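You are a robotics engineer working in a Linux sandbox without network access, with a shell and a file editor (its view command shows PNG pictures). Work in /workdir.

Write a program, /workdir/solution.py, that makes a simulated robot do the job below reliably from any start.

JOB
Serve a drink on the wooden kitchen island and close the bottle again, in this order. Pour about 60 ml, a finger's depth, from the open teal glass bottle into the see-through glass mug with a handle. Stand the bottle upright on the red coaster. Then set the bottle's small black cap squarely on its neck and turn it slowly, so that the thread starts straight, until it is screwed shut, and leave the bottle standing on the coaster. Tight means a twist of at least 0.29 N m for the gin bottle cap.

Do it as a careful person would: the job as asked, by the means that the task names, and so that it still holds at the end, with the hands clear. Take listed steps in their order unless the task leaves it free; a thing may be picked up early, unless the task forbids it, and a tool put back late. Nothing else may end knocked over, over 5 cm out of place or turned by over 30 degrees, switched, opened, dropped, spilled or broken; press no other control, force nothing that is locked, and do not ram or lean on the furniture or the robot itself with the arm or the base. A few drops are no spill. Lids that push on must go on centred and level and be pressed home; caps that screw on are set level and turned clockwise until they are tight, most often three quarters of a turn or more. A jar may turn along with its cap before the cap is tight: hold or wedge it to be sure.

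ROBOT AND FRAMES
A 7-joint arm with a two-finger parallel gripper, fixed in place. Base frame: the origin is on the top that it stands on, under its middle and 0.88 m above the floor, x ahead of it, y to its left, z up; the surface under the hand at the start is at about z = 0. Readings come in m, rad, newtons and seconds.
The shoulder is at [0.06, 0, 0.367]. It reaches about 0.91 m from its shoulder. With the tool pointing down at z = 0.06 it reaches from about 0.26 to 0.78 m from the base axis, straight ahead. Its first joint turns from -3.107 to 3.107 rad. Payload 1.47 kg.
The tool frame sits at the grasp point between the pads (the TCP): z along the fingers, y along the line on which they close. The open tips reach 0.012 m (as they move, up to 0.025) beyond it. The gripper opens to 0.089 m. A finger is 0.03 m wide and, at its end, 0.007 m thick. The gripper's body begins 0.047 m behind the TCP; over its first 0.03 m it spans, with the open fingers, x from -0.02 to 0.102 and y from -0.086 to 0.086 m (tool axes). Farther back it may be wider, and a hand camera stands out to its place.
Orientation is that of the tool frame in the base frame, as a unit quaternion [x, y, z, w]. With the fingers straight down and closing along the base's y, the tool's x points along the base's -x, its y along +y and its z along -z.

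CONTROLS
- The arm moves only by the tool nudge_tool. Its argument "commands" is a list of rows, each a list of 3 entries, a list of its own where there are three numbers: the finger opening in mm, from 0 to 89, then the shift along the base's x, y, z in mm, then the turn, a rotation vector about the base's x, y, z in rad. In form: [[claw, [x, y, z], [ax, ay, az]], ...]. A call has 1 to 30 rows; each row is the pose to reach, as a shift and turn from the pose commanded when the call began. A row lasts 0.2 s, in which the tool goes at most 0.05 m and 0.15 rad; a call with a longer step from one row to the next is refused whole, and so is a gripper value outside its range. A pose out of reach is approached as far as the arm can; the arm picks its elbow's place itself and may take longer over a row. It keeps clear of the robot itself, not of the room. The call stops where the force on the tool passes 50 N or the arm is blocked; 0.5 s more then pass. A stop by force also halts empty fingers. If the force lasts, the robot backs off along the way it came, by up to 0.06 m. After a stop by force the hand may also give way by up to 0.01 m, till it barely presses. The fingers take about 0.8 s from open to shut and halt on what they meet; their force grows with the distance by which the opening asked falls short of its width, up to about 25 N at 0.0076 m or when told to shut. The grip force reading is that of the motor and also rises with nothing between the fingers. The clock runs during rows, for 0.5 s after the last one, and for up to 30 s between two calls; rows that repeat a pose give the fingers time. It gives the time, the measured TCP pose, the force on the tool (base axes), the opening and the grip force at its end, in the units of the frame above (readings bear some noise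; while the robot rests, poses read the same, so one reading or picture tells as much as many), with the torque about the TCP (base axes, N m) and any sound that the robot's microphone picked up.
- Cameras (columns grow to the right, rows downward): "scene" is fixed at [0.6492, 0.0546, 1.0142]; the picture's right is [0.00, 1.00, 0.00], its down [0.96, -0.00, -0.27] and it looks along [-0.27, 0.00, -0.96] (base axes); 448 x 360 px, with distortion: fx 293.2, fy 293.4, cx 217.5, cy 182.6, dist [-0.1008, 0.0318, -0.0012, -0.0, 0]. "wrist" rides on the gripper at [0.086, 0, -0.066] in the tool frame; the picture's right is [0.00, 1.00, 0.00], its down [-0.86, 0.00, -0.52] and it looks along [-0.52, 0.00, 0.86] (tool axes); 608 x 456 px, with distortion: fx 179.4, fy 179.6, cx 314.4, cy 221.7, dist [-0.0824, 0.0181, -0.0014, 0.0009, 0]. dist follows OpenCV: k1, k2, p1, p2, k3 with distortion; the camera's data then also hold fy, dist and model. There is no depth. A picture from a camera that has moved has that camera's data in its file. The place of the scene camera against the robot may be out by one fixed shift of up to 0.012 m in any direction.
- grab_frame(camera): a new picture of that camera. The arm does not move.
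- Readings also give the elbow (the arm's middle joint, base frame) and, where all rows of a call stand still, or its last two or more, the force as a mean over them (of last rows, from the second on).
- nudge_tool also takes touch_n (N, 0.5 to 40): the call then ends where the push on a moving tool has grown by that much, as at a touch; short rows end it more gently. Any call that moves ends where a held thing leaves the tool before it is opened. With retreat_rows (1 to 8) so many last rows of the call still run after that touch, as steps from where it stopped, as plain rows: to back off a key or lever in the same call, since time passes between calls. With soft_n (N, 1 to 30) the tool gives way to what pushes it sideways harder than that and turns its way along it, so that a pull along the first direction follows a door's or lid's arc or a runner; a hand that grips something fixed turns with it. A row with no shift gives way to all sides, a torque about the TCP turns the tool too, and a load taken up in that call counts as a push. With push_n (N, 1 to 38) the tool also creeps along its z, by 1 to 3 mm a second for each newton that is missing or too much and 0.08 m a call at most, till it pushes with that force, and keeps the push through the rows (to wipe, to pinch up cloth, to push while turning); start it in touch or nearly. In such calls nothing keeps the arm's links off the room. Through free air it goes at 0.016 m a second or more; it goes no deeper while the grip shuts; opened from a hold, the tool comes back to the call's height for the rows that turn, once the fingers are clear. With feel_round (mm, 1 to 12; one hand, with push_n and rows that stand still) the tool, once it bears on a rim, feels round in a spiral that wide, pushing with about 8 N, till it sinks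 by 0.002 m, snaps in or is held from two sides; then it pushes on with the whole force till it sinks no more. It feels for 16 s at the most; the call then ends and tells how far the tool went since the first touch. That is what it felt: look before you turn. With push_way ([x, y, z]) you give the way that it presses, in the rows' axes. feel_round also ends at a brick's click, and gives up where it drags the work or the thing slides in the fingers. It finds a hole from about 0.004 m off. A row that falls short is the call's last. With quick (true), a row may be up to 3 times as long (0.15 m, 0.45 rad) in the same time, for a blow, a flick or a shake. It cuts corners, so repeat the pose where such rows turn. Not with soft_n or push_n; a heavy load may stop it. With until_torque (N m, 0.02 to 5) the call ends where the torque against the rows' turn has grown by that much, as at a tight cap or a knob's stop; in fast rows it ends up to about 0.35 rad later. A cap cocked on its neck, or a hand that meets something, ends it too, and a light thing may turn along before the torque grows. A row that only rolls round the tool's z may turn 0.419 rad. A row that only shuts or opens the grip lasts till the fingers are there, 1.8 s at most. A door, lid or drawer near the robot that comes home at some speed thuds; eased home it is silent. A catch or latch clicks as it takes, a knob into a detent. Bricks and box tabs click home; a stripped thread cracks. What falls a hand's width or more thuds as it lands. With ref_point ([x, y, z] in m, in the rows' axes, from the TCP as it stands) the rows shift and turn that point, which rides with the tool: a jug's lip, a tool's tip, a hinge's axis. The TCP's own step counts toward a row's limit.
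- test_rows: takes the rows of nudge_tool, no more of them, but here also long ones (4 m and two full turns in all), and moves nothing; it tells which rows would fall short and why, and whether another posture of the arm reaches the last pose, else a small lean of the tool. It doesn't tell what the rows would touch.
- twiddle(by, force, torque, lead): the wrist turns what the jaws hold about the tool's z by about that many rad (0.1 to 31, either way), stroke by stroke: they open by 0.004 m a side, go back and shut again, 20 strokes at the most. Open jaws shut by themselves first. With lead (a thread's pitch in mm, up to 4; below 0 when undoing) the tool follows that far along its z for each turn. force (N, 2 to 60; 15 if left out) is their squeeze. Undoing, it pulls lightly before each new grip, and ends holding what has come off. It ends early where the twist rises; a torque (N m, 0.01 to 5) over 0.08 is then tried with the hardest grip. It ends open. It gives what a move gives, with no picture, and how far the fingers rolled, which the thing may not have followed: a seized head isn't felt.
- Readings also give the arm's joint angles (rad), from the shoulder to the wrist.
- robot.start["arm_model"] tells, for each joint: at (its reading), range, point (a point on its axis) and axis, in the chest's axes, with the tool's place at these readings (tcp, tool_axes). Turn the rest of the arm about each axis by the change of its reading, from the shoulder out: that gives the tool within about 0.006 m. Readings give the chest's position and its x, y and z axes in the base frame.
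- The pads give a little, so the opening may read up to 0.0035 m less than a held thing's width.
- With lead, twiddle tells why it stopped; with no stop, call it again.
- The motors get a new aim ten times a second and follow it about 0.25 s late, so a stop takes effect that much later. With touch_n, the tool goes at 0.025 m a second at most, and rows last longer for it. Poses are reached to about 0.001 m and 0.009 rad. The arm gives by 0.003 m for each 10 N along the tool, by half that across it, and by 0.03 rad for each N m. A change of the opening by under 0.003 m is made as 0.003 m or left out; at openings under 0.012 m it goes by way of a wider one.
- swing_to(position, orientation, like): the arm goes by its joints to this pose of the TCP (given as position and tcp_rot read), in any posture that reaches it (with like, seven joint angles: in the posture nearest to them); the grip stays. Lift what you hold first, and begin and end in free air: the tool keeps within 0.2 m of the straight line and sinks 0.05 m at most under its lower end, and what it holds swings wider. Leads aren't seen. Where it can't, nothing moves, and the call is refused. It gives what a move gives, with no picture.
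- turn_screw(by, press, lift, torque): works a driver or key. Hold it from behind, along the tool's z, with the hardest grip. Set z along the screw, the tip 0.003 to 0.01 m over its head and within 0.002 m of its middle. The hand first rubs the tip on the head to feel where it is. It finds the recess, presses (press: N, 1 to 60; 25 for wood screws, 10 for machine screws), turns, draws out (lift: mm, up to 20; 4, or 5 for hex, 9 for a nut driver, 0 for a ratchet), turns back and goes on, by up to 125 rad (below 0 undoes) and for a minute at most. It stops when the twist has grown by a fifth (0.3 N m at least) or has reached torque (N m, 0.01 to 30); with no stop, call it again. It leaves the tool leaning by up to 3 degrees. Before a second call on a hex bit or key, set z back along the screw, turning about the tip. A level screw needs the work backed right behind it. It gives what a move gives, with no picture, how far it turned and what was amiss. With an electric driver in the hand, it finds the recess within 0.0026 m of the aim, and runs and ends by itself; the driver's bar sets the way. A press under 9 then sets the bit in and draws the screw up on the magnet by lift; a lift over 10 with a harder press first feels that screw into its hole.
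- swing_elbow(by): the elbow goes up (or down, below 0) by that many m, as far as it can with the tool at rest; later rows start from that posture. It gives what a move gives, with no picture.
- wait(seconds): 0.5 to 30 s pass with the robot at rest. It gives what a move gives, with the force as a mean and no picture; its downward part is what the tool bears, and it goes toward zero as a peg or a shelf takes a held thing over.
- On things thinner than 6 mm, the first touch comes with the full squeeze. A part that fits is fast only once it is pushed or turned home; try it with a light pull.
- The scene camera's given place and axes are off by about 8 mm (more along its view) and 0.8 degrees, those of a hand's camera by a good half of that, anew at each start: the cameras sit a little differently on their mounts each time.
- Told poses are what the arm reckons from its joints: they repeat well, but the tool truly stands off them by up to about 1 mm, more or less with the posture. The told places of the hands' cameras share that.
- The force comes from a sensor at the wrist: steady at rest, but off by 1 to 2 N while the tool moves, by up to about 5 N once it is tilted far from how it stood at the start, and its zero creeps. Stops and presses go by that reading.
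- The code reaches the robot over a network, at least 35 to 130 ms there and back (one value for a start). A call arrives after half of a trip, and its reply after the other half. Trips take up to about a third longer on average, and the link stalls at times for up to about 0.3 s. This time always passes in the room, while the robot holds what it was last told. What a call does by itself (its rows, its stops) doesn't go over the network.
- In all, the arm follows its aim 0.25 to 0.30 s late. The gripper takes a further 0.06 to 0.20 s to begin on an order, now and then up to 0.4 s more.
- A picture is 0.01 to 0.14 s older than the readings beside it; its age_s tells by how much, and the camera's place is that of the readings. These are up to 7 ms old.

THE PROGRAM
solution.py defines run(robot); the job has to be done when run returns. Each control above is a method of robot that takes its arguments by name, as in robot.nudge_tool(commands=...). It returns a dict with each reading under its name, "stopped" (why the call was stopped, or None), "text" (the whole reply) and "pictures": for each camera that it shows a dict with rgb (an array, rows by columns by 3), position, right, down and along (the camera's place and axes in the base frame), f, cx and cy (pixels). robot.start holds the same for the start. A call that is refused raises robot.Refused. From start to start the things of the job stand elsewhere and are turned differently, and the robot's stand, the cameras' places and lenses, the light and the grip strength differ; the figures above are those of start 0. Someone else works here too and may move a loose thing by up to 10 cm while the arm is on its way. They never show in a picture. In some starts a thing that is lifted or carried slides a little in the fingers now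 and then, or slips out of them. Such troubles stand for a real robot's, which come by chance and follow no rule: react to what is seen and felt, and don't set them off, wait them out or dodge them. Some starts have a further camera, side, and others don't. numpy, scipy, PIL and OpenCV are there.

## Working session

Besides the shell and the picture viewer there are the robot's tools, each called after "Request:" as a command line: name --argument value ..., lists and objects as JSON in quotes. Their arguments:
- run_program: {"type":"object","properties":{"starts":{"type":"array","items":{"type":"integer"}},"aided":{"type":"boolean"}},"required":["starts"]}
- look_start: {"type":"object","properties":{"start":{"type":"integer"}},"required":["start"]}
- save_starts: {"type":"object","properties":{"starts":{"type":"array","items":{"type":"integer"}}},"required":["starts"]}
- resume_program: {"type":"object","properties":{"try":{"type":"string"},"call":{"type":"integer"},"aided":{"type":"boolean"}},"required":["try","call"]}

Start 0 reads:
time_s: 0.0
position: [0.4409, -0.0342, 0.4152]
tcp_rot: [0.0, 1.0, -0.001, 0.0]
wrist_force: [0.0, 0.0, 0.0]
wrist_torque: [0.0, 0.0, 0.0]
gripper_width: 0.0889
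grasp_force: 0.0
joint angles: [1.328, -0.817, -0.974, 2.07, -0.649, 1.602, -2.627]
elbow: [0.056, -0.198, 0.5889]
chest position: [-0.0001, 0.0, 0.367]
chest axes: [[1.0, 0.0, 0.0], [0.0, 1.0, 0.0], [0.0, 0.0, 1.0]]
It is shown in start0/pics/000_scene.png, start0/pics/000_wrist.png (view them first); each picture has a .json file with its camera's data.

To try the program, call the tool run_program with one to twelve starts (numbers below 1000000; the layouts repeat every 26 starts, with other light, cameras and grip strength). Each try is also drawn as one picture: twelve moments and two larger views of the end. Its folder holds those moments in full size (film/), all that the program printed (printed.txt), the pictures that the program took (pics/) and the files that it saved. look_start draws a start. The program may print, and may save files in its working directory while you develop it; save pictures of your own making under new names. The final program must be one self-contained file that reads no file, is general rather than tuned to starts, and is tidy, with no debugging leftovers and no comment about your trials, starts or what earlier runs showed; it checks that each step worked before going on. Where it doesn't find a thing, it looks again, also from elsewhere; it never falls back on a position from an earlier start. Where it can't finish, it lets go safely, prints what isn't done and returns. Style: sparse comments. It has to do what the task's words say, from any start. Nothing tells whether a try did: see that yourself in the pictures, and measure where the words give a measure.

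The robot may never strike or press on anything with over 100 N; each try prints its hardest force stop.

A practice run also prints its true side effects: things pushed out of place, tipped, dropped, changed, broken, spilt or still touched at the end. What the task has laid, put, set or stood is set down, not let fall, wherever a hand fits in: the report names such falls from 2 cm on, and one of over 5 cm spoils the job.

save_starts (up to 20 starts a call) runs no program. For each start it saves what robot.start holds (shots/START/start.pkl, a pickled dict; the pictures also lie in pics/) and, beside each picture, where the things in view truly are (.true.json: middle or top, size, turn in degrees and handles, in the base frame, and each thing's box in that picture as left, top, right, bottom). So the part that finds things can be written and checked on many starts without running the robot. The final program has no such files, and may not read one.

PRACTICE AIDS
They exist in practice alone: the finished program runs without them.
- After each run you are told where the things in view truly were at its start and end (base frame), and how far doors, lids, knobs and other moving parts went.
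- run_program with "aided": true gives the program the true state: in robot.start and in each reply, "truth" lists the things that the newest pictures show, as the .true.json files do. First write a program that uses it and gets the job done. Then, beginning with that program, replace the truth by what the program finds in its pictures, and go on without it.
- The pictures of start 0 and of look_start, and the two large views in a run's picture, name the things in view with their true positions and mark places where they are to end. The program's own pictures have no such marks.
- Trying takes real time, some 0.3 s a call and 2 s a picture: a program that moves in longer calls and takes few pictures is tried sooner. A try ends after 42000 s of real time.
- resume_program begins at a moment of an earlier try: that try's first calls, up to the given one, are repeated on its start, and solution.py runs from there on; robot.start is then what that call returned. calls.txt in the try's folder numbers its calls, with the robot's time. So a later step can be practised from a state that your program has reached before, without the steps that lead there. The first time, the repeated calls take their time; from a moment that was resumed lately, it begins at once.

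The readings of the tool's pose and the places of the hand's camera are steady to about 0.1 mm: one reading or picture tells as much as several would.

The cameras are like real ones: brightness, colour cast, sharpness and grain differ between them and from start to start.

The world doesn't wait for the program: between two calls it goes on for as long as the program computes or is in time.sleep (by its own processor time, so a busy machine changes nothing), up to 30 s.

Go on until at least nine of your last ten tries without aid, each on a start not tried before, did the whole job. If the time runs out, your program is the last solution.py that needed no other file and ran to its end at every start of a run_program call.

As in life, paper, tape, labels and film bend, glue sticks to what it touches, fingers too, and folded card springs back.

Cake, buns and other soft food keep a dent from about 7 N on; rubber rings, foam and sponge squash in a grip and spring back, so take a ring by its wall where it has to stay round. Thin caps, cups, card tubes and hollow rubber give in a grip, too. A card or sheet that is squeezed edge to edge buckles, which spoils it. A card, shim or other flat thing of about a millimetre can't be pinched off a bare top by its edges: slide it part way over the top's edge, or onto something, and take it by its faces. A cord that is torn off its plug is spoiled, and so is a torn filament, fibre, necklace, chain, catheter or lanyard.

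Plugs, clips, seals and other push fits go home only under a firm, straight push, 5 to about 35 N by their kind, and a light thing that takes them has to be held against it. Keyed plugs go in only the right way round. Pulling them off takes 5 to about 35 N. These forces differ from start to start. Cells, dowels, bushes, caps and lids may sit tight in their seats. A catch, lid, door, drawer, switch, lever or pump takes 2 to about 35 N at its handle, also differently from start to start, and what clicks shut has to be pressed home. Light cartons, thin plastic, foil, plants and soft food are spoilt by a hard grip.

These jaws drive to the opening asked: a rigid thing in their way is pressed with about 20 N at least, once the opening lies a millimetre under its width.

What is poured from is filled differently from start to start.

```bash
cd /workdir; ls -laR . | head -50; cat start0/pics/*.json; nproc; python3 --version
```

```text
.:
total 16
drwxr-xr-x  4 agent agent 4096 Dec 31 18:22 .
drwxr-xr-x 22 root  root  4096 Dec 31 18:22 ..
drwxr-xr-x  2 agent agent 4096 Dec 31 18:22 pics
drwxr-xr-x  3 agent agent 4096 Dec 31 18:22 start0

./pics:
total 8
drwxr-xr-x 2 agent agent 4096 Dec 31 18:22 .
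drwxr-xr-x 4 agent agent 4096 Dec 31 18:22 ..

./start0:
total 12
drwxr-xr-x 3 agent agent 4096 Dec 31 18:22 .
drwxr-xr-x 4 agent agent 4096 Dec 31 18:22 ..
drwxr-xr-x 2 agent agent 4096 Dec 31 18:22 pics

./start0/pics:
total 644
drwxr-xr-x 2 agent agent   4096 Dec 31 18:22 .
drwxr-xr-x 3 agent agent   4096 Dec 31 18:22 ..
-rw-r--r-- 1 agent agent    269 Jan  1  1970 000_scene.json
-rw-r--r-- 1 agent agent 244424 Jan  1  1970 000_scene.png
-rw-r--r-- 1 agent agent    276 Jan  1  1970 000_wrist.json
-rw-r--r-- 1 agent agent 394636 Jan  1  1970 000_wrist.png
{"position": [0.6492, 0.0546, 1.0142], "right": [0.0014, 1.0, 0.0], "down": [0.9643, -0.0014, -0.265], "along": [-0.265, 0.0004, -0.9643], "f": 293.2, "cx": 217.5, "cy": 182.6, "fy": 293.4, "dist": [-0.1008, 0.0318, -0.0012, -0.0, 0], "model": "radial", "age_s": 0.079}{"position": [0.3547, -0.0347, 0.481], "right": [-0.0001, 1.0, -0.0013], "down": [0.8556, 0.0008, 0.5176], "along": [0.5176, -0.0011, -0.8556], "f": 179.4, "cx": 314.4, "cy": 221.7, "fy": 179.6, "dist": [-0.0824, 0.0181, -0.0014, 0.0009, 0], "model": "radial", "age_s": 0.106}2
Python 3.13.15
```

View /workdir/start0/pics/000_scene.png

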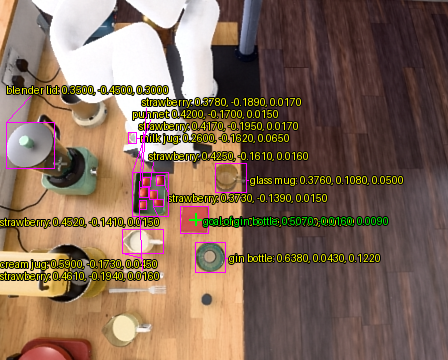

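View /workdir/start0/pics/000_wrist.png

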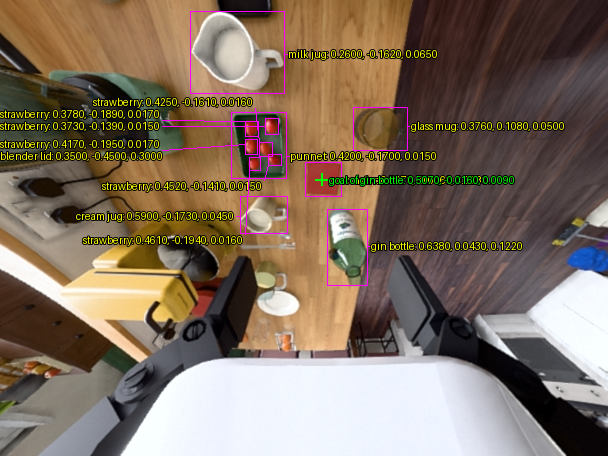

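Request:
save_starts --starts '[0,1,2,3,4,5,6,7,8,9,10,11,12,13,14,15,16,17,18,19]'

```text
shots/0: start.pkl, pics/000_scene.true.json, pics/000_wrist.true.json
shots/1: start.pkl, pics/000_scene.true.json, pics/000_wrist.true.json
shots/2: start.pkl, pics/000_scene.true.json, pics/000_wrist.true.json
shots/3: start.pkl, pics/000_scene.true.json, pics/000_wrist.true.json
shots/4: start.pkl, pics/000_scene.true.json, pics/000_wrist.true.json
shots/5: start.pkl, pics/000_scene.true.json, pics/000_wrist.true.json
shots/6: start.pkl, pics/000_scene.true.json, pics/000_wrist.true.json
shots/7: start.pkl, pics/000_scene.true.json, pics/000_wrist.true.json
shots/8: start.pkl, pics/000_scene.true.json, pics/000_wrist.true.json
shots/9: start.pkl, pics/000_scene.true.json, pics/000_wrist.true.json
shots/10: start.pkl, pics/000_scene.true.json, pics/000_wrist.true.json
shots/11: start.pkl, pics/000_scene.true.json, pics/000_wrist.true.json
shots/12: start.pkl, pics/000_scene.true.json, pics/000_wrist.true.json, pics/000_side.true.json
shots/13: start.pkl, pics/000_scene.true.json, pics/000_wrist.true.json
shots/14: start.pkl, pics/000_scene.true.json, pics/000_wrist.true.json
shots/15: start.pkl, pics/000_scene.true.json, pics/000_wrist.true.json
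shots/16: start.pkl, pics/000_scene.true.json, pics/000_wrist.true.json
shots/17: start.pkl, pics/000_scene.true.json, pics/000_wrist.true.json
shots/18: start.pkl, pics/000_scene.true.json, pics/000_wrist.true.json
shots/19: start.pkl, pics/000_scene.true.json, pics/000_wrist.true.json
```

Request:
save_starts --starts '[20,21,22,23,24,25,26,27,28,29,30,31,32,33,34,35,36,37,38,39]'

```text
shots/20: start.pkl, pics/000_scene.true.json, pics/000_wrist.true.json
shots/21: start.pkl, pics/000_scene.true.json, pics/000_wrist.true.json, pics/000_side.true.json
shots/22: start.pkl, pics/000_scene.true.json, pics/000_wrist.true.json
shots/23: start.pkl, pics/000_scene.true.json, pics/000_wrist.true.json
shots/24: start.pkl, pics/000_scene.true.json, pics/000_wrist.true.json
shots/25: start.pkl, pics/000_scene.true.json, pics/000_wrist.true.json
shots/26: start.pkl, pics/000_scene.true.json, pics/000_wrist.true.json
shots/27: start.pkl, pics/000_scene.true.json, pics/000_wrist.true.json, pics/000_side.true.json
shots/28: start.pkl, pics/000_scene.true.json, pics/000_wrist.true.json
shots/29: start.pkl, pics/000_scene.true.json, pics/000_wrist.true.json
shots/30: start.pkl, pics/000_scene.true.json, pics/000_wrist.true.json, pics/000_side.true.json
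shots/31: start.pkl, pics/000_scene.true.json, pics/000_wrist.true.json
shots/32: start.pkl, pics/000_scene.true.json, pics/000_wrist.true.json, pics/000_side.true.json
shots/33: start.pkl, pics/000_scene.true.json, pics/000_wrist.true.json
shots/34: start.pkl, pics/000_scene.true.json, pics/000_wrist.true.json
shots/35: start.pkl, pics/000_scene.true.json, pics/000_wrist.true.json
shots/36: start.pkl, pics/000_scene.true.json, pics/000_wrist.true.json
shots/37: start.pkl, pics/000_scene.true.json, pics/000_wrist.true.json
shots/38: start.pkl, pics/000_scene.true.json, pics/000_wrist.true.json
shots/39: start.pkl, pics/000_scene.true.json, pics/000_wrist.true.json
```

```bash
cd /workdir; ls shots shots/0 shots/0/pics; cat shots/0/pics/000_scene.true.json; echo; python3 -c "
import pickle
d=pickle.load(open('shots/0/start.pkl','rb'))
for k,v in d.items():
    if k=='pictures':
        for c,p in v.items(): print(c,{a:(b if a!='rgb' else b.shape) for a,b in p.items()})
    else: print(k,':',v)
"
```

```text
shots:
0
1
10
11
12
13
14
15
16
17
18
19
2
20
21
22
23
24
25
26
27
28
29
3
30
31
32
33
34
35
36
37
38
39
4
5
6
7
8
9

shots/0:
pics
start.pkl

shots/0/pics:
000_scene.json
000_scene.png
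000_scene.true.json
000_wrist.json
000_wrist.png
000_wrist.true.json
{"time_s": 0.0, "things": [{"name": "gin bottle", "centre": [0.638, 0.043, 0.122], "size": [0.084, 0.084, 0.243], "yaw": -86.0, "tilt": 0, "foot_top_z": [0.0, 0.243], "box": [195, 242, 225, 272]}, {"name": "glass mug", "centre": [0.376, 0.108, 0.05], "size": [0.106, 0.076, 0.1], "yaw": 84.0, "tilt": 0, "foot_top_z": [0.0, 0.1], "box": [215, 163, 246, 192]}, {"name": "coaster", "centre": [0.507, -0.016, 0.003], "size": [0.09, 0.09, 0.006], "yaw": -93.0, "tilt": 0, "foot_top_z": [0.0, 0.006], "box": [180, 206, 208, 233]}, {"name": "strawberry", "centre": [0.452, -0.141, 0.015], "size": [0.032, 0.027, 0.025], "yaw": -105.0, "tilt": 50, "foot_top_z": [-0.007, 0.038], "box": [153, 199, 163, 206]}, {"name": "strawberry", "centre": [0.425, -0.161, 0.016], "size": [0.035, 0.029, 0.027], "yaw": 22.0, "tilt": 34, "foot_top_z": [-0.008, 0.039], "box": [149, 190, 157, 199]}, {"name": "strawberry", "centre": [0.373, -0.139, 0.015], "size": [0.035, 0.03, 0.028], "yaw": -3.0, "tilt": 24, "foot_top_z": [-0.007, 0.037], "box": [156, 175, 164, 185]}, {"name": "milk jug", "centre": [0.26, -0.162, 0.065], "size": [0.135, 0.082, 0.13], "yaw": 90.0, "tilt": 0, "foot_top_z": [0.0, 0.13], "box": [128, 132, 136, 143]}, {"name": "cream jug", "centre": [0.59, -0.173, 0.045], "size": [0.123, 0.07, 0.09], "yaw": 90.0, "tilt": 0, "foot_top_z": [0.0, 0.09], "box": [122, 229, 163, 253]}, {"name": "strawberry", "centre": [0.417, -0.195, 0.017], "size": [0.036, 0.031, 0.028], "yaw": -13.0, "tilt": 16, "foot_top_z": [-0.002, 0.036], "box": [139, 187, 148, 197]}, {"name": "punnet", "centre": [0.42, -0.17, 0.015], "size": [0.15, 0.11, 0.03], "yaw": 0.0, "tilt": 0, "foot_top_z": [0.0, 0.03], "box": [132, 172, 168, 216]}, {"name": "strawberry",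 "centre": [0.461, -0.194, 0.016], "size": [0.032, 0.027, 0.025], "yaw": -20.0, "tilt": 17, "foot_top_z": [-0.002, 0.034], "box": [139, 200, 146, 209]}, {"name": "strawberry", "centre": [0.378, -0.189, 0.017], "size": [0.034, 0.029, 0.027], "yaw": 1.0, "tilt": 18, "foot_top_z": [-0.003, 0.036], "box": [142, 177, 150, 186]}, {"name": "blender lid", "centre": [0.35, -0.45, 0.3], "size": [0.134, 0.134, 0.04], "yaw": 180.0, "tilt": 0, "foot_top_z": [0.28, 0.32], "handles": [[0.35, -0.45, 0.309]], "box": [6, 122, 54, 168]}]}
stopped : None
text : time_s: 0.0
position: [0.4409, -0.0342, 0.4152]
tcp_rot: [0.0, 1.0, -0.001, 0.0]
wrist_force: [0.0, 0.0, 0.0]
wrist_torque: [0.0, 0.0, 0.0]
gripper_width: 0.0889
grasp_force: 0.0
joint angles: [1.328, -0.817, -0.974, 2.07, -0.649, 1.602, -2.627]
elbow: [0.056, -0.198, 0.5889]
chest position: [-0.0001, 0.0, 0.367]
chest axes: [[1.0, 0.0, 0.0], [0.0, 1.0, 0.0], [0.0, 0.0, 1.0]]
time_s : 0.0
position : [0.4409, -0.0342, 0.4152]
tcp_rot : [0.0, 1.0, -0.001, 0.0]
wrist_force : [0.0, 0.0, 0.0]
wrist_torque : [0.0, 0.0, 0.0]
gripper_width : 0.0889
grasp_force : 0.0
joint angles : [1.328, -0.817, -0.974, 2.07, -0.649, 1.602, -2.627]
elbow : [0.056, -0.198, 0.5889]
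chest position : [-0.0001, 0.0, 0.367]
chest axes : [[1.0, 0.0, 0.0], [0.0, 1.0, 0.0], [0.0, 0.0, 1.0]]
scene {'position': array([0.6492, 0.0546, 1.0142]), 'right': array([0.0014, 1.    , 0.    ]), 'down': array([ 0.9643, -0.0014, -0.265 ]), 'along': array([-2.650e-01,  4.000e-04, -9.643e-01]), 'f': 293.2, 'cx': 217.5, 'cy': 182.6, 'fy': 293.4, 'dist': array([-0.1008,  0.0318, -0.0012, -0.    ,  0.    ]), 'model': 'radial', 'age_s': 0.079, 'rgb': (360, 448, 3)}
wrist {'position': array([ 0.3547, -0.0347,  0.481 ]), 'right': array([-1.0e-04,  1.0e+00, -1.3e-03]), 'down': array([8.556e-01, 8.000e-04, 5.176e-01]), 'along': array([ 0.5176, -0.0011, -0.8556]), 'f': 179.4, 'cx': 314.4, 'cy': 221.7, 'fy': 179.6, 'dist': array([-0.0824,  0.0181, -0.0014,  0.0009,  0.    ]), 'model': 'radial', 'age_s': 0.106, 'rgb': (456, 608, 3)}
arm_model : {'at': [1.32767, -0.81751, -0.97372, 2.07048, -0.64926, 1.60291, -2.6262], 'range': [[-3.05433, 3.05433], [-2.02458, 2.05949], [-3.05433, 3.05433], [-0.05236, 3.15905], [-3.05433, 3.05433], [-1.65806, 3.10669], [-3.05433, 3.05433]], 'point': [[0.06, 0.0, 0.0], [0.06, 0.0, 0.0], [0.0085, -0.2074, 0.2004], [0.0555, -0.1983, 0.222], [0.3748, -0.0715, 0.2948], [0.3748, -0.0715, 0.2948], [0.441, -0.0341, 0.1978]], 'axis': [[0.0, 0.0, 1.0], [-0.9706, 0.2408, 0.0], [-0.1757, -0.708, 0.684], [-0.4095, 0.6844, 0.6032], [0.8699, 0.4921, 0.0323], [-0.4923, 0.8704, -0.0014], [0.0009, -0.0011, -1.0]], 'slides': [False, False, False, False, False, False, False], 'tcp': [0.4411, -0.0343, 0.048], 'tool_axes': [[-1.0, 0.0007, -0.0009], [0.0007, 1.0, -0.0011], [0.0009, -0.0011, -1.0]]}
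```

```bash
cd /workdir; cat > load.py <<'E'
import pickle, json, glob, numpy as np
def load(s):
    d=pickle.load(open(f'/workdir/shots/{s}/start.pkl','rb'))
    T={}
    for f in glob.glob(f'/workdir/shots/{s}/pics/*.true.json'):
        for t in json.load(open(f))['things']:
            T.setdefault(t['name'],t)
    return d,T
E
python3 -c "
from load import *
for s in range(40):
    d,T=load(s)
    print(s,'tcp',d['position'],d['tcp_rot'],{c:(p['rgb'].shape[:2],round(p['f']),np.round(p['position'],2).tolist()) for c,p in d['pictures'].items() if c!='wrist'}, d['pictures']['wrist']['rgb'].shape[:2],d['pictures']['wrist']['f'])
for s in range(40):
    d,T=load(s)
    print(s,[ (k[:8],T[k]['centre'],T[k]['size'],T[k]['yaw']) for k in T if any(a in k for a in ['gin','mug','coaster','cap'])])
print(set(k for s in range(40) for k in load(s)[1]))
"
```

```text
0 tcp [0.4409, -0.0342, 0.4152] [0.0, 1.0, -0.001, 0.0] {'scene': ((360, 448), 293, [0.65, 0.05, 1.01])} (456, 608) 179.4
1 tcp [0.3564, -0.2593, 0.4422] [-0.001, 1.0, 0.0, 0.0] {'scene': ((360, 448), 350, [0.7, -0.02, 1.03])} (456, 608) 179.4
2 tcp [0.3428, -0.3112, 0.4218] [0.0, 1.0, 0.0, 0.0] {'scene': ((360, 448), 324, [0.65, 0.01, 1.05])} (456, 608) 179.4
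3 tcp [0.3642, 0.1437, 0.4158] [0.0, 1.0, 0.0, 0.0] {'scene': ((360, 448), 297, [0.53, -0.0, 1.04])} (456, 608) 179.4
4 tcp [0.3158, -0.0542, 0.4664] [0.0, 1.0, 0.001, 0.0] {'scene': ((360, 448), 445, [0.61, -0.08, 1.43])} (456, 608) 179.4
5 tcp [0.3499, 0.1606, 0.3884] [0.002, 1.0, 0.0, 0.0] {'scene': ((360, 448), 358, [0.64, 0.02, 1.05])} (456, 608) 179.4
6 tcp [0.3874, 0.0568, 0.3812] [0.0, 1.0, 0.0, 0.0] {'scene': ((360, 448), 285, [0.57, 0.09, 1.06])} (456, 608) 179.4
7 tcp [0.3532, -0.0888, 0.4053] [0.001, 1.0, 0.001, 0.001] {'scene': ((360, 448), 399, [0.57, 0.04, 1.41])} (456, 608) 179.4
8 tcp [0.3967, -0.2393, 0.3814] [0.0, 1.0, -0.001, 0.0] {'scene': ((360, 448), 410, [0.64, 0.11, 1.04])} (456, 608) 179.4
9 tcp [0.373, -0.0261, 0.3802] [0.0, 1.0, 0.0, 0.0] {'scene': ((360, 448), 303, [0.7, -0.03, 1.0])} (456, 608) 179.4
10 tcp [0.414, -0.1447, 0.4615] [0.0, 1.0, 0.0, 0.0] {'scene': ((360, 448), 381, [0.65, 0.11, 1.05])} (456, 608) 179.4
11 tcp [0.3922, -0.1691, 0.4413] [0.0, 1.0, 0.0, 0.0] {'scene': ((360, 448), 445, [0.72, 0.08, 1.43])} (456, 608) 179.4
12 tcp [0.4248, 0.1827, 0.4054] [-0.001, 1.0, 0.0, -0.001] {'scene': ((360, 448), 305, [0.75, 0.01, 0.98]), 'side': ((496, 880), 646, [0.12, -0.43, 0.8])} (456, 608) 179.4
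13 tcp [0.3749, 0.1125, 0.3873] [0.0, 1.0, 0.0, 0.0] {'scene': ((360, 448), 445, [0.54, -0.06, 1.4])} (456, 608) 179.4
14 tcp [0.3746, -0.0052, 0.3956] [0.0, 1.0, -0.001, 0.0] {'scene': ((360, 448), 296, [0.61, 0.05, 1.02])} (456, 608) 179.4
15 tcp [0.3575, -0.0902, 0.4203] [0.0, 1.0, 0.0, 0.0] {'scene': ((360, 448), 339, [0.45, -0.36, 1.07])} (456, 608) 179.4
16 tcp [0.3999, -0.0038, 0.46] [0.0, 1.0, -0.001, 0.0] {'scene': ((360, 448), 402, [0.63, 0.14, 1.05])} (456, 608) 179.4
17 tcp [0.3825, 0.084, 0.4308] [0.0, 1.0, 0.0, 0.0] {'scene': ((360, 448), 282, [0.58, 0.02, 1.04])} (456, 608) 179.4
18 tcp [0.4193, 0.005, 0.4835] [0.001, 1.0, -0.001, -0.001] {'scene': ((360, 448), 386, [0.76, -0.02, 1.39])} (456, 608) 179.4
19 tcp [0.3152, -0.0576, 0.4723] [0.0, 1.0, 0.0, 0.0] {'scene': ((360, 448), 363, [0.68, 0.05, 1.03])} (456, 608) 179.4
20 tcp [0.3762, -0.0962, 0.4028] [-0.001, 1.0, 0.0, 0.0] {'scene': ((360, 448), 257, [0.55, -0.56, 1.1])} (456, 608) 179.4
21 tcp [0.2987, 0.1156, 0.4693] [0.0, 1.0, 0.001, 0.0] {'scene': ((360, 448), 400, [0.52, -0.09, 1.11]), 'side': ((496, 880), 685, [0.83, -0.78, 1.06])} (456, 608) 179.4
22 tcp [0.2841, 0.27, 0.4826] [0.0, 1.0, 0.0, 0.0] {'scene': ((360, 448), 445, [0.7, 0.01, 1.39])} (456, 608) 179.4
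23 tcp [0.3635, 0.2283, 0.4733] [0.001, 1.0, 0.0, 0.001] {'scene': ((360, 448), 445, [0.43, 0.41, 1.4])} (456, 608) 179.4
24 tcp [0.4052, -0.1705, 0.4653] [-0.001, 1.0, 0.003, -0.001] {'scene': ((360, 448), 319, [0.67, 0.12, 1.0])} (456, 608) 179.4
25 tcp [0.3255, 0.2261, 0.4595] [0.0, 1.0, 0.0, 0.0] {'scene': ((360, 448), 445, [0.69, 0.15, 1.38])} (456, 608) 179.4
26 tcp [0.3876, -0.0573, 0.4205] [0.001, 1.0, 0.0, 0.0] {'scene': ((360, 448), 319, [0.62, 0.11, 1.02])} (456, 608) 179.4
27 tcp [0.4404, -0.0112, 0.4179] [0.0, 1.0, 0.0, 0.0] {'scene': ((360, 448), 421, [0.53, -0.0, 1.41]), 'side': ((496, 880), 647, [0.1, 0.41, 0.91])} (456, 608) 179.4
28 tcp [0.3879, -0.1361, 0.428] [0.0, 1.0, 0.0, -0.001] {'scene': ((360, 448), 445, [0.58, -0.06, 1.4])} (456, 608) 179.4
29 tcp [0.3868, -0.2539, 0.4349] [0.0, 1.0, 0.001, -0.001] {'scene': ((360, 448), 364, [0.66, -0.02, 1.02])} (456, 608) 179.4
30 tcp [0.3723, -0.3051, 0.402] [0.0, 1.0, 0.0, 0.0] {'scene': ((360, 448), 445, [0.5, -0.01, 1.13]), 'side': ((496, 880), 609, [0.05, 0.35, 0.95])} (456, 608) 179.4
31 tcp [0.3204, 0.3342, 0.4763] [0.0, 1.0, 0.0, 0.001] {'scene': ((360, 448), 445, [0.64, -0.1, 1.4])} (456, 608) 179.4
32 tcp [0.4194, -0.0434, 0.3895] [0.0, 1.0, -0.001, 0.001] {'scene': ((360, 448), 274, [0.44, 0.07, 1.08]), 'side': ((496, 880), 685, [0.94, 0.48, 1.19])} (456, 608) 179.4
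33 tcp [0.3854, -0.2539, 0.4123] [0.0, 1.0, 0.001, 0.0] {'scene': ((360, 448), 377, [0.72, -0.02, 1.02])} (456, 608) 179.4
34 tcp [0.402, 0.0631, 0.4208] [0.001, 1.0, 0.0, 0.0] {'scene': ((360, 448), 404, [0.7, -0.02, 1.39])} (456, 608) 179.4
35 tcp [0.3906, 0.025, 0.444] [0.0, 1.0, 0.001, 0.0] {'scene': ((360, 448), 414, [0.72, 0.04, 1.37])} (456, 608) 179.4
36 tcp [0.3894, 0.0148, 0.4142] [0.001, 1.0, 0.0, 0.0] {'scene': ((360, 448), 398, [0.54, 0.08, 1.44])} (456, 608) 179.4
37 tcp [0.3883, 0.0525, 0.397] [-0.001, 1.0, 0.0, 0.001] {'scene': ((360, 448), 387, [0.66, 0.13, 1.43])} (456, 608) 179.4
38 tcp [0.3145, 0.3393, 0.4605] [0.0, 1.0, 0.0, 0.0] {'scene': ((360, 448), 294, [0.56, 0.08, 1.04])} (456, 608) 179.4
39 tcp [0.4564, 0.0573, 0.4207] [0.001, 1.0, 0.0, 0.0] {'scene': ((360, 448), 285, [0.66, 0.04, 1.03])} (456, 608) 179.4
0 [('gin bott', [0.638, 0.043, 0.122], [0.084, 0.084, 0.243], -86.0), ('glass mu', [0.376, 0.108, 0.05], [0.106, 0.076, 0.1], 84.0), ('coaster', [0.507, -0.016, 0.003], [0.09, 0.09, 0.006], -93.0)]
1 [('gin bott', [0.646, -0.046, 0.122], [0.084, 0.084, 0.243], 177.0), ('glass mu', [0.314, 0.067, 0.05], [0.106, 0.076, 0.1], -57.0), ('coaster', [0.514, 0.102, 0.003], [0.09, 0.09, 0.006], -146.0)]
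2 [('gin bott', [0.679, -0.035, 0.122], [0.084, 0.084, 0.243], 115.0), ('glass mu', [0.328, 0.097, 0.05], [0.106, 0.076, 0.1], -166.0), ('coaster', [0.514, 0.028, 0.003], [0.09, 0.09, 0.006], -148.0)]
3 [('gin bott', [0.608, 0.024, 0.122], [0.084, 0.084, 0.243], 97.0), ('glass mu', [0.283, 0.109, 0.05], [0.106, 0.076, 0.1], 160.0), ('coaster', [0.502, 0.116, 0.003], [0.09, 0.09, 0.006], -92.0)]
4 [('gin bott', [0.643, -0.053, 0.122], [0.084, 0.084, 0.243], -87.0), ('glass mu', [0.273, 0.06, 0.05], [0.106, 0.076, 0.1], 94.0), ('coaster', [0.662, 0.082, 0.003], [0.09, 0.09, 0.006], 124.0)]
5 [('gin bott', [0.653, -0.012, 0.122], [0.084, 0.084, 0.243], -142.0), ('glass mu', [0.265, -0.012, 0.05], [0.106, 0.076, 0.1], -103.0), ('coaster', [0.508, 0.041, 0.003], [0.09, 0.09, 0.006], -101.0)]
6 [('gin bott', [0.64, 0.114, 0.122], [0.084, 0.084, 0.243], -98.0), ('glass mu', [0.203, 0.097, 0.05], [0.106, 0.076, 0.1], -160.0), ('coaster', [0.466, 0.059, 0.003], [0.09, 0.09, 0.006], 114.0)]
7 [('gin bott', [0.659, -0.005, 0.122], [0.084, 0.084, 0.243], -150.0), ('glass mu', [0.297, 0.047, 0.05], [0.106, 0.076, 0.1], -179.0), ('coaster', [0.486, -0.035, 0.003], [0.09, 0.09, 0.006], 84.0)]
8 [('gin bott', [0.662, 0.048, 0.122], [0.084, 0.084, 0.243], 94.0), ('glass mu', [0.302, -0.004, 0.05], [0.106, 0.076, 0.1], -63.0), ('coaster', [0.516, 0.077, 0.003], [0.09, 0.09, 0.006], 177.0)]
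9 [('gin bott', [0.65, -0.031, 0.122], [0.084, 0.084, 0.243], -179.0), ('glass mu', [0.335, 0.051, 0.05], [0.106, 0.076, 0.1], -147.0), ('coaster', [0.512, 0.108, 0.003], [0.09, 0.09, 0.006], -13.0)]
10 [('gin bott', [0.623, 0.081, 0.122], [0.084, 0.084, 0.243], -81.0), ('glass mu', [0.25, 0.036, 0.05], [0.106, 0.076, 0.1], 52.0), ('coaster', [0.5, -0.02, 0.003], [0.09, 0.09, 0.006], 0.0)]
11 [('gin bott', [0.772, 0.105, 0.122], [0.084, 0.084, 0.243], -92.0), ('glass mu', [0.301, 0.104, 0.05], [0.106, 0.076, 0.1], 3.0), ('coaster', [0.524, 0.011, 0.003], [0.09, 0.09, 0.006], 88.0)]
12 [('gin bott', [0.506, 0.106, 0.122], [0.084, 0.084, 0.243], -26.0), ('glass mu', [0.357, 0.08, 0.05], [0.106, 0.076, 0.1], 145.0), ('coaster', [0.504, -0.05, 0.003], [0.09, 0.09, 0.006], 92.0)]
13 [('gin bott', [0.649, -0.017, 0.122], [0.084, 0.084, 0.243], -136.0), ('glass mu', [0.305, 0.098, 0.05], [0.106, 0.076, 0.1], 158.0), ('coaster', [0.51, -0.014, 0.003], [0.09, 0.09, 0.006], -178.0)]
14 [('gin bott', [0.603, 0.084, 0.122], [0.084, 0.084, 0.243], 32.0), ('glass mu', [0.388, 0.07, 0.05], [0.106, 0.076, 0.1], -28.0), ('coaster', [0.487, -0.049, 0.003], [0.09, 0.09, 0.006], -88.0)]
15 [('gin bott', [0.492, -0.399, 0.122], [0.084, 0.084, 0.243], 76.0), ('glass mu', [0.206, -0.062, 0.05], [0.106, 0.076, 0.1], -66.0), ('coaster', [0.29, -0.205, 0.003], [0.09, 0.09, 0.006], -49.0)]
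16 [('gin bott', [0.69, 0.111, 0.122], [0.084, 0.084, 0.243], -90.0), ('glass mu', [0.241, 0.063, 0.05], [0.106, 0.076, 0.1], -150.0), ('coaster', [0.638, -0.025, 0.003], [0.09, 0.09, 0.006], -66.0)]
17 [('gin bott', [0.636, 0.017, 0.122], [0.084, 0.084, 0.243], -73.0), ('glass mu', [0.251, 0.049, 0.05], [0.106, 0.076, 0.1], 142.0), ('coaster', [0.408, -0.034, 0.003], [0.09, 0.09, 0.006], 116.0)]
18 [('gin bott', [0.681, -0.041, 0.122], [0.084, 0.084, 0.243], 63.0), ('glass mu', [0.236, 0.116, 0.05], [0.106, 0.076, 0.1], -172.0), ('coaster', [0.523, -0.024, 0.003], [0.09, 0.09, 0.006], 10.0)]
19 [('gin bott', [0.637, 0.037, 0.122], [0.084, 0.084, 0.243], -63.0), ('glass mu', [0.305, 0.102, 0.05], [0.106, 0.076, 0.1], -27.0), ('coaster', [0.369, -0.049, 0.003], [0.09, 0.09, 0.006], 97.0)]
20 [('gin bott', [0.584, -0.629, 0.122], [0.084, 0.084, 0.243], 135.0), ('glass mu', [0.157, -0.181, 0.05], [0.106, 0.076, 0.1], 13.0), ('coaster', [0.371, -0.264, 0.003], [0.09, 0.09, 0.006], 77.0)]
21 [('gin bott', [0.765, 0.114, 0.122], [0.084, 0.084, 0.243], 91.0), ('glass mu', [0.236, -0.018, 0.05], [0.106, 0.076, 0.1], -110.0), ('coaster', [0.54, -0.038, 0.003], [0.09, 0.09, 0.006], -68.0)]
22 [('gin bott', [0.657, -0.036, 0.122], [0.084, 0.084, 0.243], 24.0), ('glass mu', [0.303, -0.019, 0.05], [0.106, 0.076, 0.1], 103.0), ('coaster', [0.489, 0.067, 0.003], [0.09, 0.09, 0.006], -168.0)]
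23 [('gin bott', [0.487, 0.417, 0.122], [0.084, 0.084, 0.243], 128.0), ('glass mu', [0.22, 0.189, 0.05], [0.106, 0.076, 0.1], -124.0), ('coaster', [0.27, 0.356, 0.003], [0.09, 0.09, 0.006], -140.0)]
24 [('gin bott', [0.66, 0.094, 0.122], [0.084, 0.084, 0.243], -39.0), ('glass mu', [0.366, 0.013, 0.05], [0.106, 0.076, 0.1], 106.0), ('coaster', [0.492, 0.02, 0.003], [0.09, 0.09, 0.006], 84.0)]
25 [('gin bott', [0.627, 0.076, 0.122], [0.084, 0.084, 0.243], 141.0), ('glass mu', [0.343, 0.081, 0.05], [0.106, 0.076, 0.1], -61.0), ('coaster', [0.505, 0.01, 0.003], [0.09, 0.09, 0.006], 0.0)]
26 [('gin bott', [0.638, 0.043, 0.122], [0.084, 0.084, 0.243], -86.0), ('glass mu', [0.376, 0.108, 0.05], [0.106, 0.076, 0.1], 84.0), ('coaster', [0.507, -0.016, 0.003], [0.09, 0.09, 0.006], -93.0)]
27 [('gin bott', [0.646, -0.046, 0.122], [0.084, 0.084, 0.243], 177.0), ('glass mu', [0.314, 0.067, 0.05], [0.106, 0.076, 0.1], -57.0), ('coaster', [0.514, 0.102, 0.003], [0.09, 0.09, 0.006], -146.0)]
28 [('gin bott', [0.679, -0.035, 0.122], [0.084, 0.084, 0.243], 115.0), ('glass mu', [0.328, 0.097, 0.05], [0.106, 0.076, 0.1], -166.0), ('coaster', [0.514, 0.028, 0.003], [0.09, 0.09, 0.006], -148.0)]
29 [('gin bott', [0.608, 0.024, 0.122], [0.084, 0.084, 0.243], 97.0), ('glass mu', [0.283, 0.109, 0.05], [0.106, 0.076, 0.1], 160.0), ('coaster', [0.502, 0.116, 0.003], [0.09, 0.09, 0.006], -92.0)]
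30 [('gin bott', [0.643, -0.053, 0.122], [0.084, 0.084, 0.243], -87.0), ('glass mu', [0.273, 0.06, 0.05], [0.106, 0.076, 0.1], 94.0), ('coaster', [0.662, 0.082, 0.003], [0.09, 0.09, 0.006], 124.0)]
31 [('gin bott', [0.653, -0.012, 0.122], [0.084, 0.084, 0.243], -142.0), ('glass mu', [0.265, -0.012, 0.05], [0.106, 0.076, 0.1], -103.0), ('coaster', [0.508, 0.041, 0.003], [0.09, 0.09, 0.006], -101.0)]
32 [('gin bott', [0.64, 0.114, 0.122], [0.084, 0.084, 0.243], -98.0), ('glass mu', [0.203, 0.097, 0.05], [0.106, 0.076, 0.1], -160.0), ('coaster', [0.466, 0.059, 0.003], [0.09, 0.09, 0.006], 114.0)]
33 [('gin bott', [0.659, -0.005, 0.122], [0.084, 0.084, 0.243], -150.0), ('glass mu', [0.297, 0.047, 0.05], [0.106, 0.076, 0.1], -179.0), ('coaster', [0.486, -0.035, 0.003], [0.09, 0.09, 0.006], 84.0)]
34 [('gin bott', [0.662, 0.048, 0.122], [0.084, 0.084, 0.243], 94.0), ('glass mu', [0.302, -0.004, 0.05], [0.106, 0.076, 0.1], -63.0), ('coaster', [0.516, 0.077, 0.003], [0.09, 0.09, 0.006], 177.0)]
35 [('gin bott', [0.65, -0.031, 0.122], [0.084, 0.084, 0.243], -179.0), ('glass mu', [0.335, 0.051, 0.05], [0.106, 0.076, 0.1], -147.0), ('coaster', [0.512, 0.108, 0.003], [0.09, 0.09, 0.006], -13.0)]
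36 [('gin bott', [0.623, 0.081, 0.122], [0.084, 0.084, 0.243], -81.0), ('glass mu', [0.25, 0.036, 0.05], [0.106, 0.076, 0.1], 52.0), ('coaster', [0.5, -0.02, 0.003], [0.09, 0.09, 0.006], 0.0)]
37 [('gin bott', [0.772, 0.105, 0.122], [0.084, 0.084, 0.243], -92.0), ('glass mu', [0.301, 0.104, 0.05], [0.106, 0.076, 0.1], 3.0), ('coaster', [0.524, 0.011, 0.003], [0.09, 0.09, 0.006], 88.0)]
38 [('gin bott', [0.506, 0.106, 0.122], [0.084, 0.084, 0.243], -26.0), ('glass mu', [0.357, 0.08, 0.05], [0.106, 0.076, 0.1], 145.0), ('coaster', [0.504, -0.05, 0.003], [0.09, 0.09, 0.006], 92.0)]
39 [('gin bott', [0.649, -0.017, 0.122], [0.084, 0.084, 0.243], -136.0), ('glass mu', [0.305, 0.098, 0.05], [0.106, 0.076, 0.1], 158.0), ('coaster', [0.51, -0.014, 0.003], [0.09, 0.09, 0.006], -178.0)]
{'gin bottle', 'milk jug', 'blender lid', 'jug blender', 'strawberry', 'coaster', 'punnet', 'frothing jug', 'blender speed dial', 'cream jug', 'blender rotor', 'glass mug', 'blender jug', 'mixer head'}
```

```bash
cd /workdir; mkdir -p view; python3 -c "
from load import *
import cv2
for name,rng in (('a',range(0,12)),('b',range(12,24)),('c',range(24,36))):
    ims=[]
    for s in rng:
        d,T=load(s)
        im=d['pictures']['scene']['rgb'][:,:,::-1].copy()
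        im=cv2.resize(im,(480,380))
        cv2.putText(im,str(s),(5,20),0,0.7,(0,255,255),2)
        ims.append(im)
    cv2.imwrite(f'view/scene_{name}.png',np.vstack([np.hstack(ims[i:i+4]) for i in range(0,12,4)]))
"
```

```text
(no output)
```

View /workdir/view/scene_a.png

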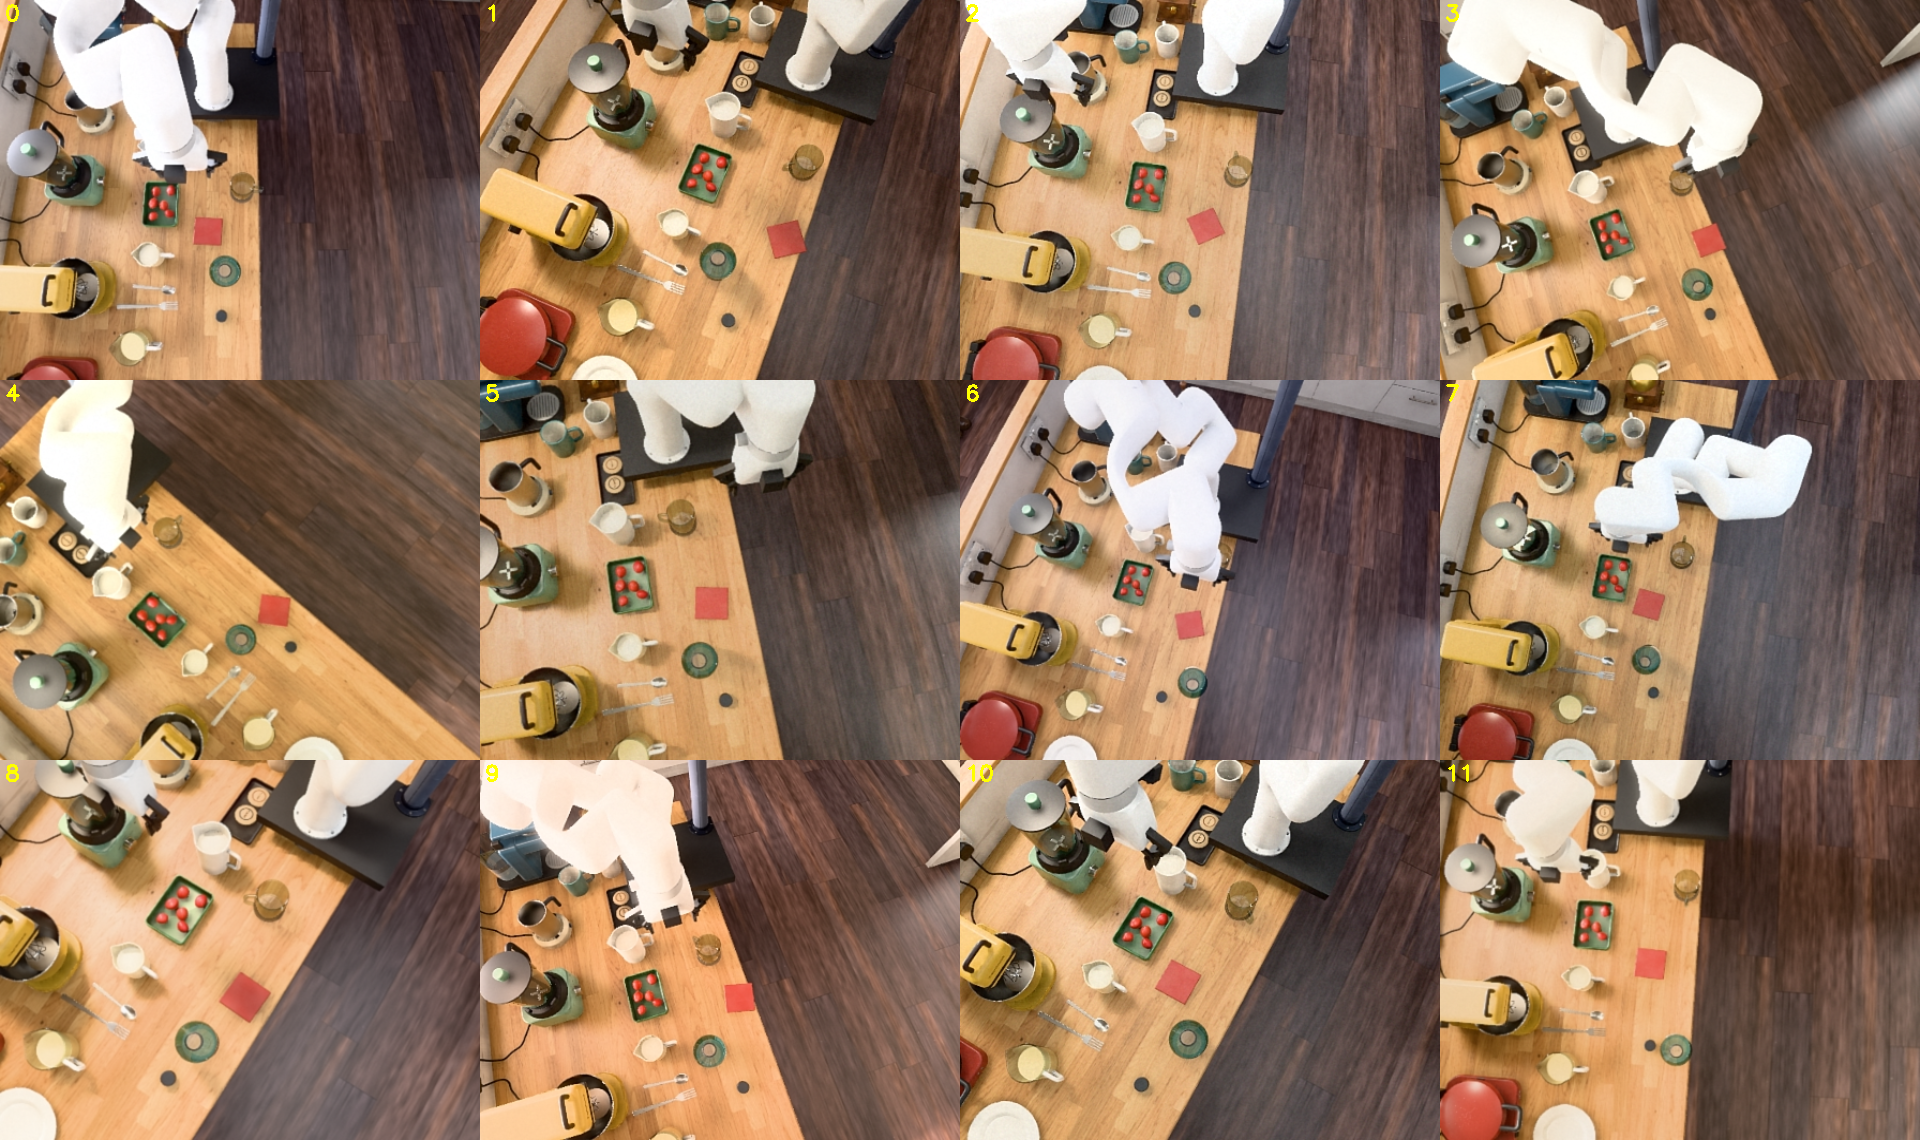

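View /workdir/view/scene_b.png

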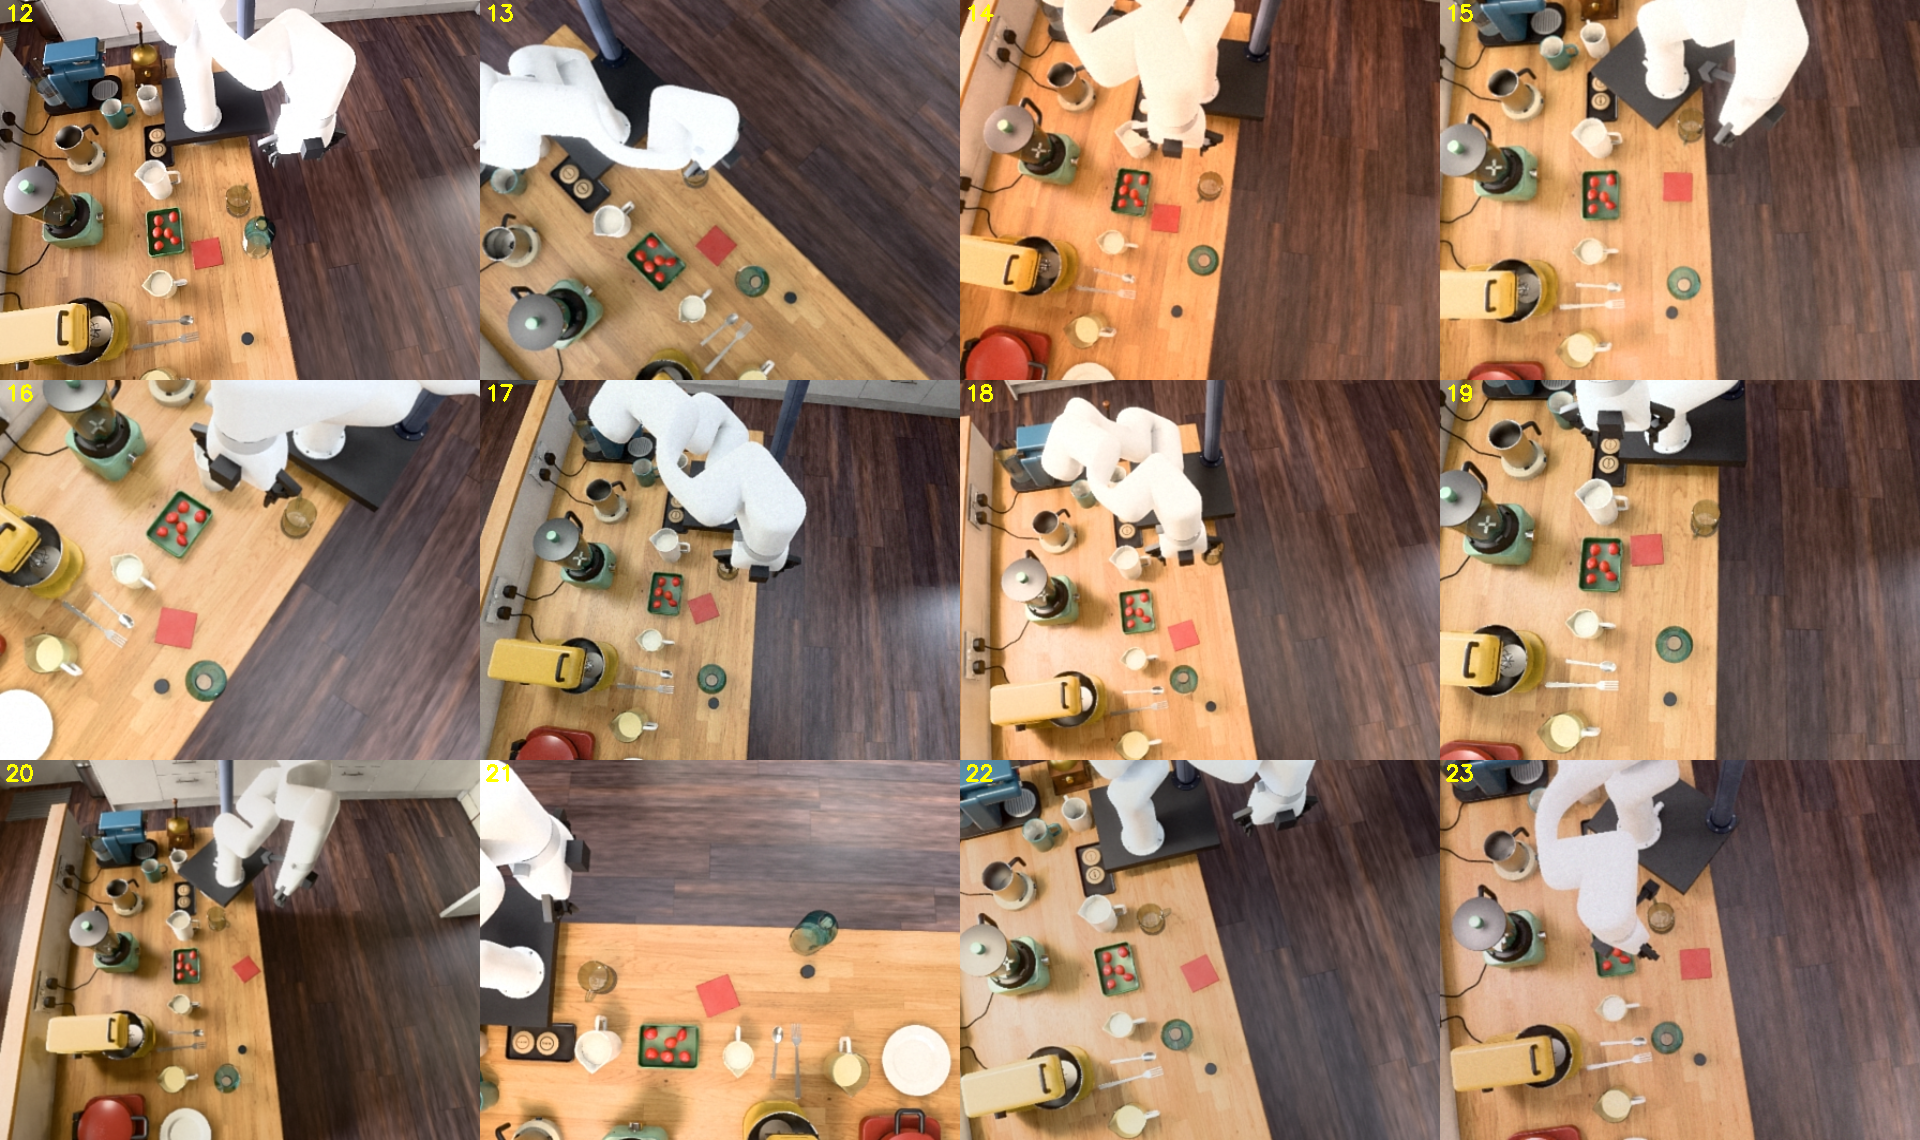

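```bash
cd /workdir; python3 -c "
from load import *
for s in (0,12,15,20,23):
    d,T=load(s)
    print(s)
    for k in T: print('   ',k,T[k]['centre'],T[k]['size'],T[k]['yaw'])
"
```

```text
0
    gin bottle [0.638, 0.043, 0.122] [0.084, 0.084, 0.243] -86.0
    glass mug [0.376, 0.108, 0.05] [0.106, 0.076, 0.1] 84.0
    coaster [0.507, -0.016, 0.003] [0.09, 0.09, 0.006] -93.0
    strawberry [0.452, -0.141, 0.015] [0.032, 0.027, 0.025] -105.0
    milk jug [0.26, -0.162, 0.065] [0.135, 0.082, 0.13] 90.0
    cream jug [0.59, -0.173, 0.045] [0.123, 0.07, 0.09] 90.0
    punnet [0.42, -0.17, 0.015] [0.15, 0.11, 0.03] 0.0
    blender lid [0.35, -0.45, 0.3] [0.134, 0.134, 0.04] 180.0
12
    gin bottle [0.506, 0.106, 0.122] [0.084, 0.084, 0.243] -26.0
    glass mug [0.357, 0.08, 0.05] [0.106, 0.076, 0.1] 145.0
    coaster [0.504, -0.05, 0.003] [0.09, 0.09, 0.006] 92.0
15
    gin bottle [0.492, -0.399, 0.122] [0.084, 0.084, 0.243] 76.0
    glass mug [0.206, -0.062, 0.05] [0.106, 0.076, 0.1] -66.0
    coaster [0.29, -0.205, 0.003] [0.09, 0.09, 0.006] -49.0
20
    gin bottle [0.584, -0.629, 0.122] [0.084, 0.084, 0.243] 135.0
    glass mug [0.157, -0.181, 0.05] [0.106, 0.076, 0.1] 13.0
    coaster [0.371, -0.264, 0.003] [0.09, 0.09, 0.006] 77.0
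23
    gin bottle [0.487, 0.417, 0.122] [0.084, 0.084, 0.243] 128.0
    glass mug [0.22, 0.189, 0.05] [0.106, 0.076, 0.1] -124.0
    coaster [0.27, 0.356, 0.003] [0.09, 0.09, 0.006] -140.0
    blender lid [0.53, -0.106, 0.3] [0.134, 0.134, 0.04] -135.0
```

```bash
cd /workdir; python3 -c "
from load import *
import cv2
ims=[load(s)[0]['pictures']['side']['rgb'][:,:,::-1] for s in (12,21,27,30)]
cv2.imwrite('view/side.png',np.vstack([np.hstack(ims[:2]),np.hstack(ims[2:])]))
ims=[load(s)[0]['pictures']['wrist']['rgb'][:,:,::-1] for s in (0,3,12,14,21,20)]
cv2.imwrite('view/wrist.png',np.vstack([np.hstack(ims[:3]),np.hstack(ims[3:])]))
"
```

```text
(no output)
```

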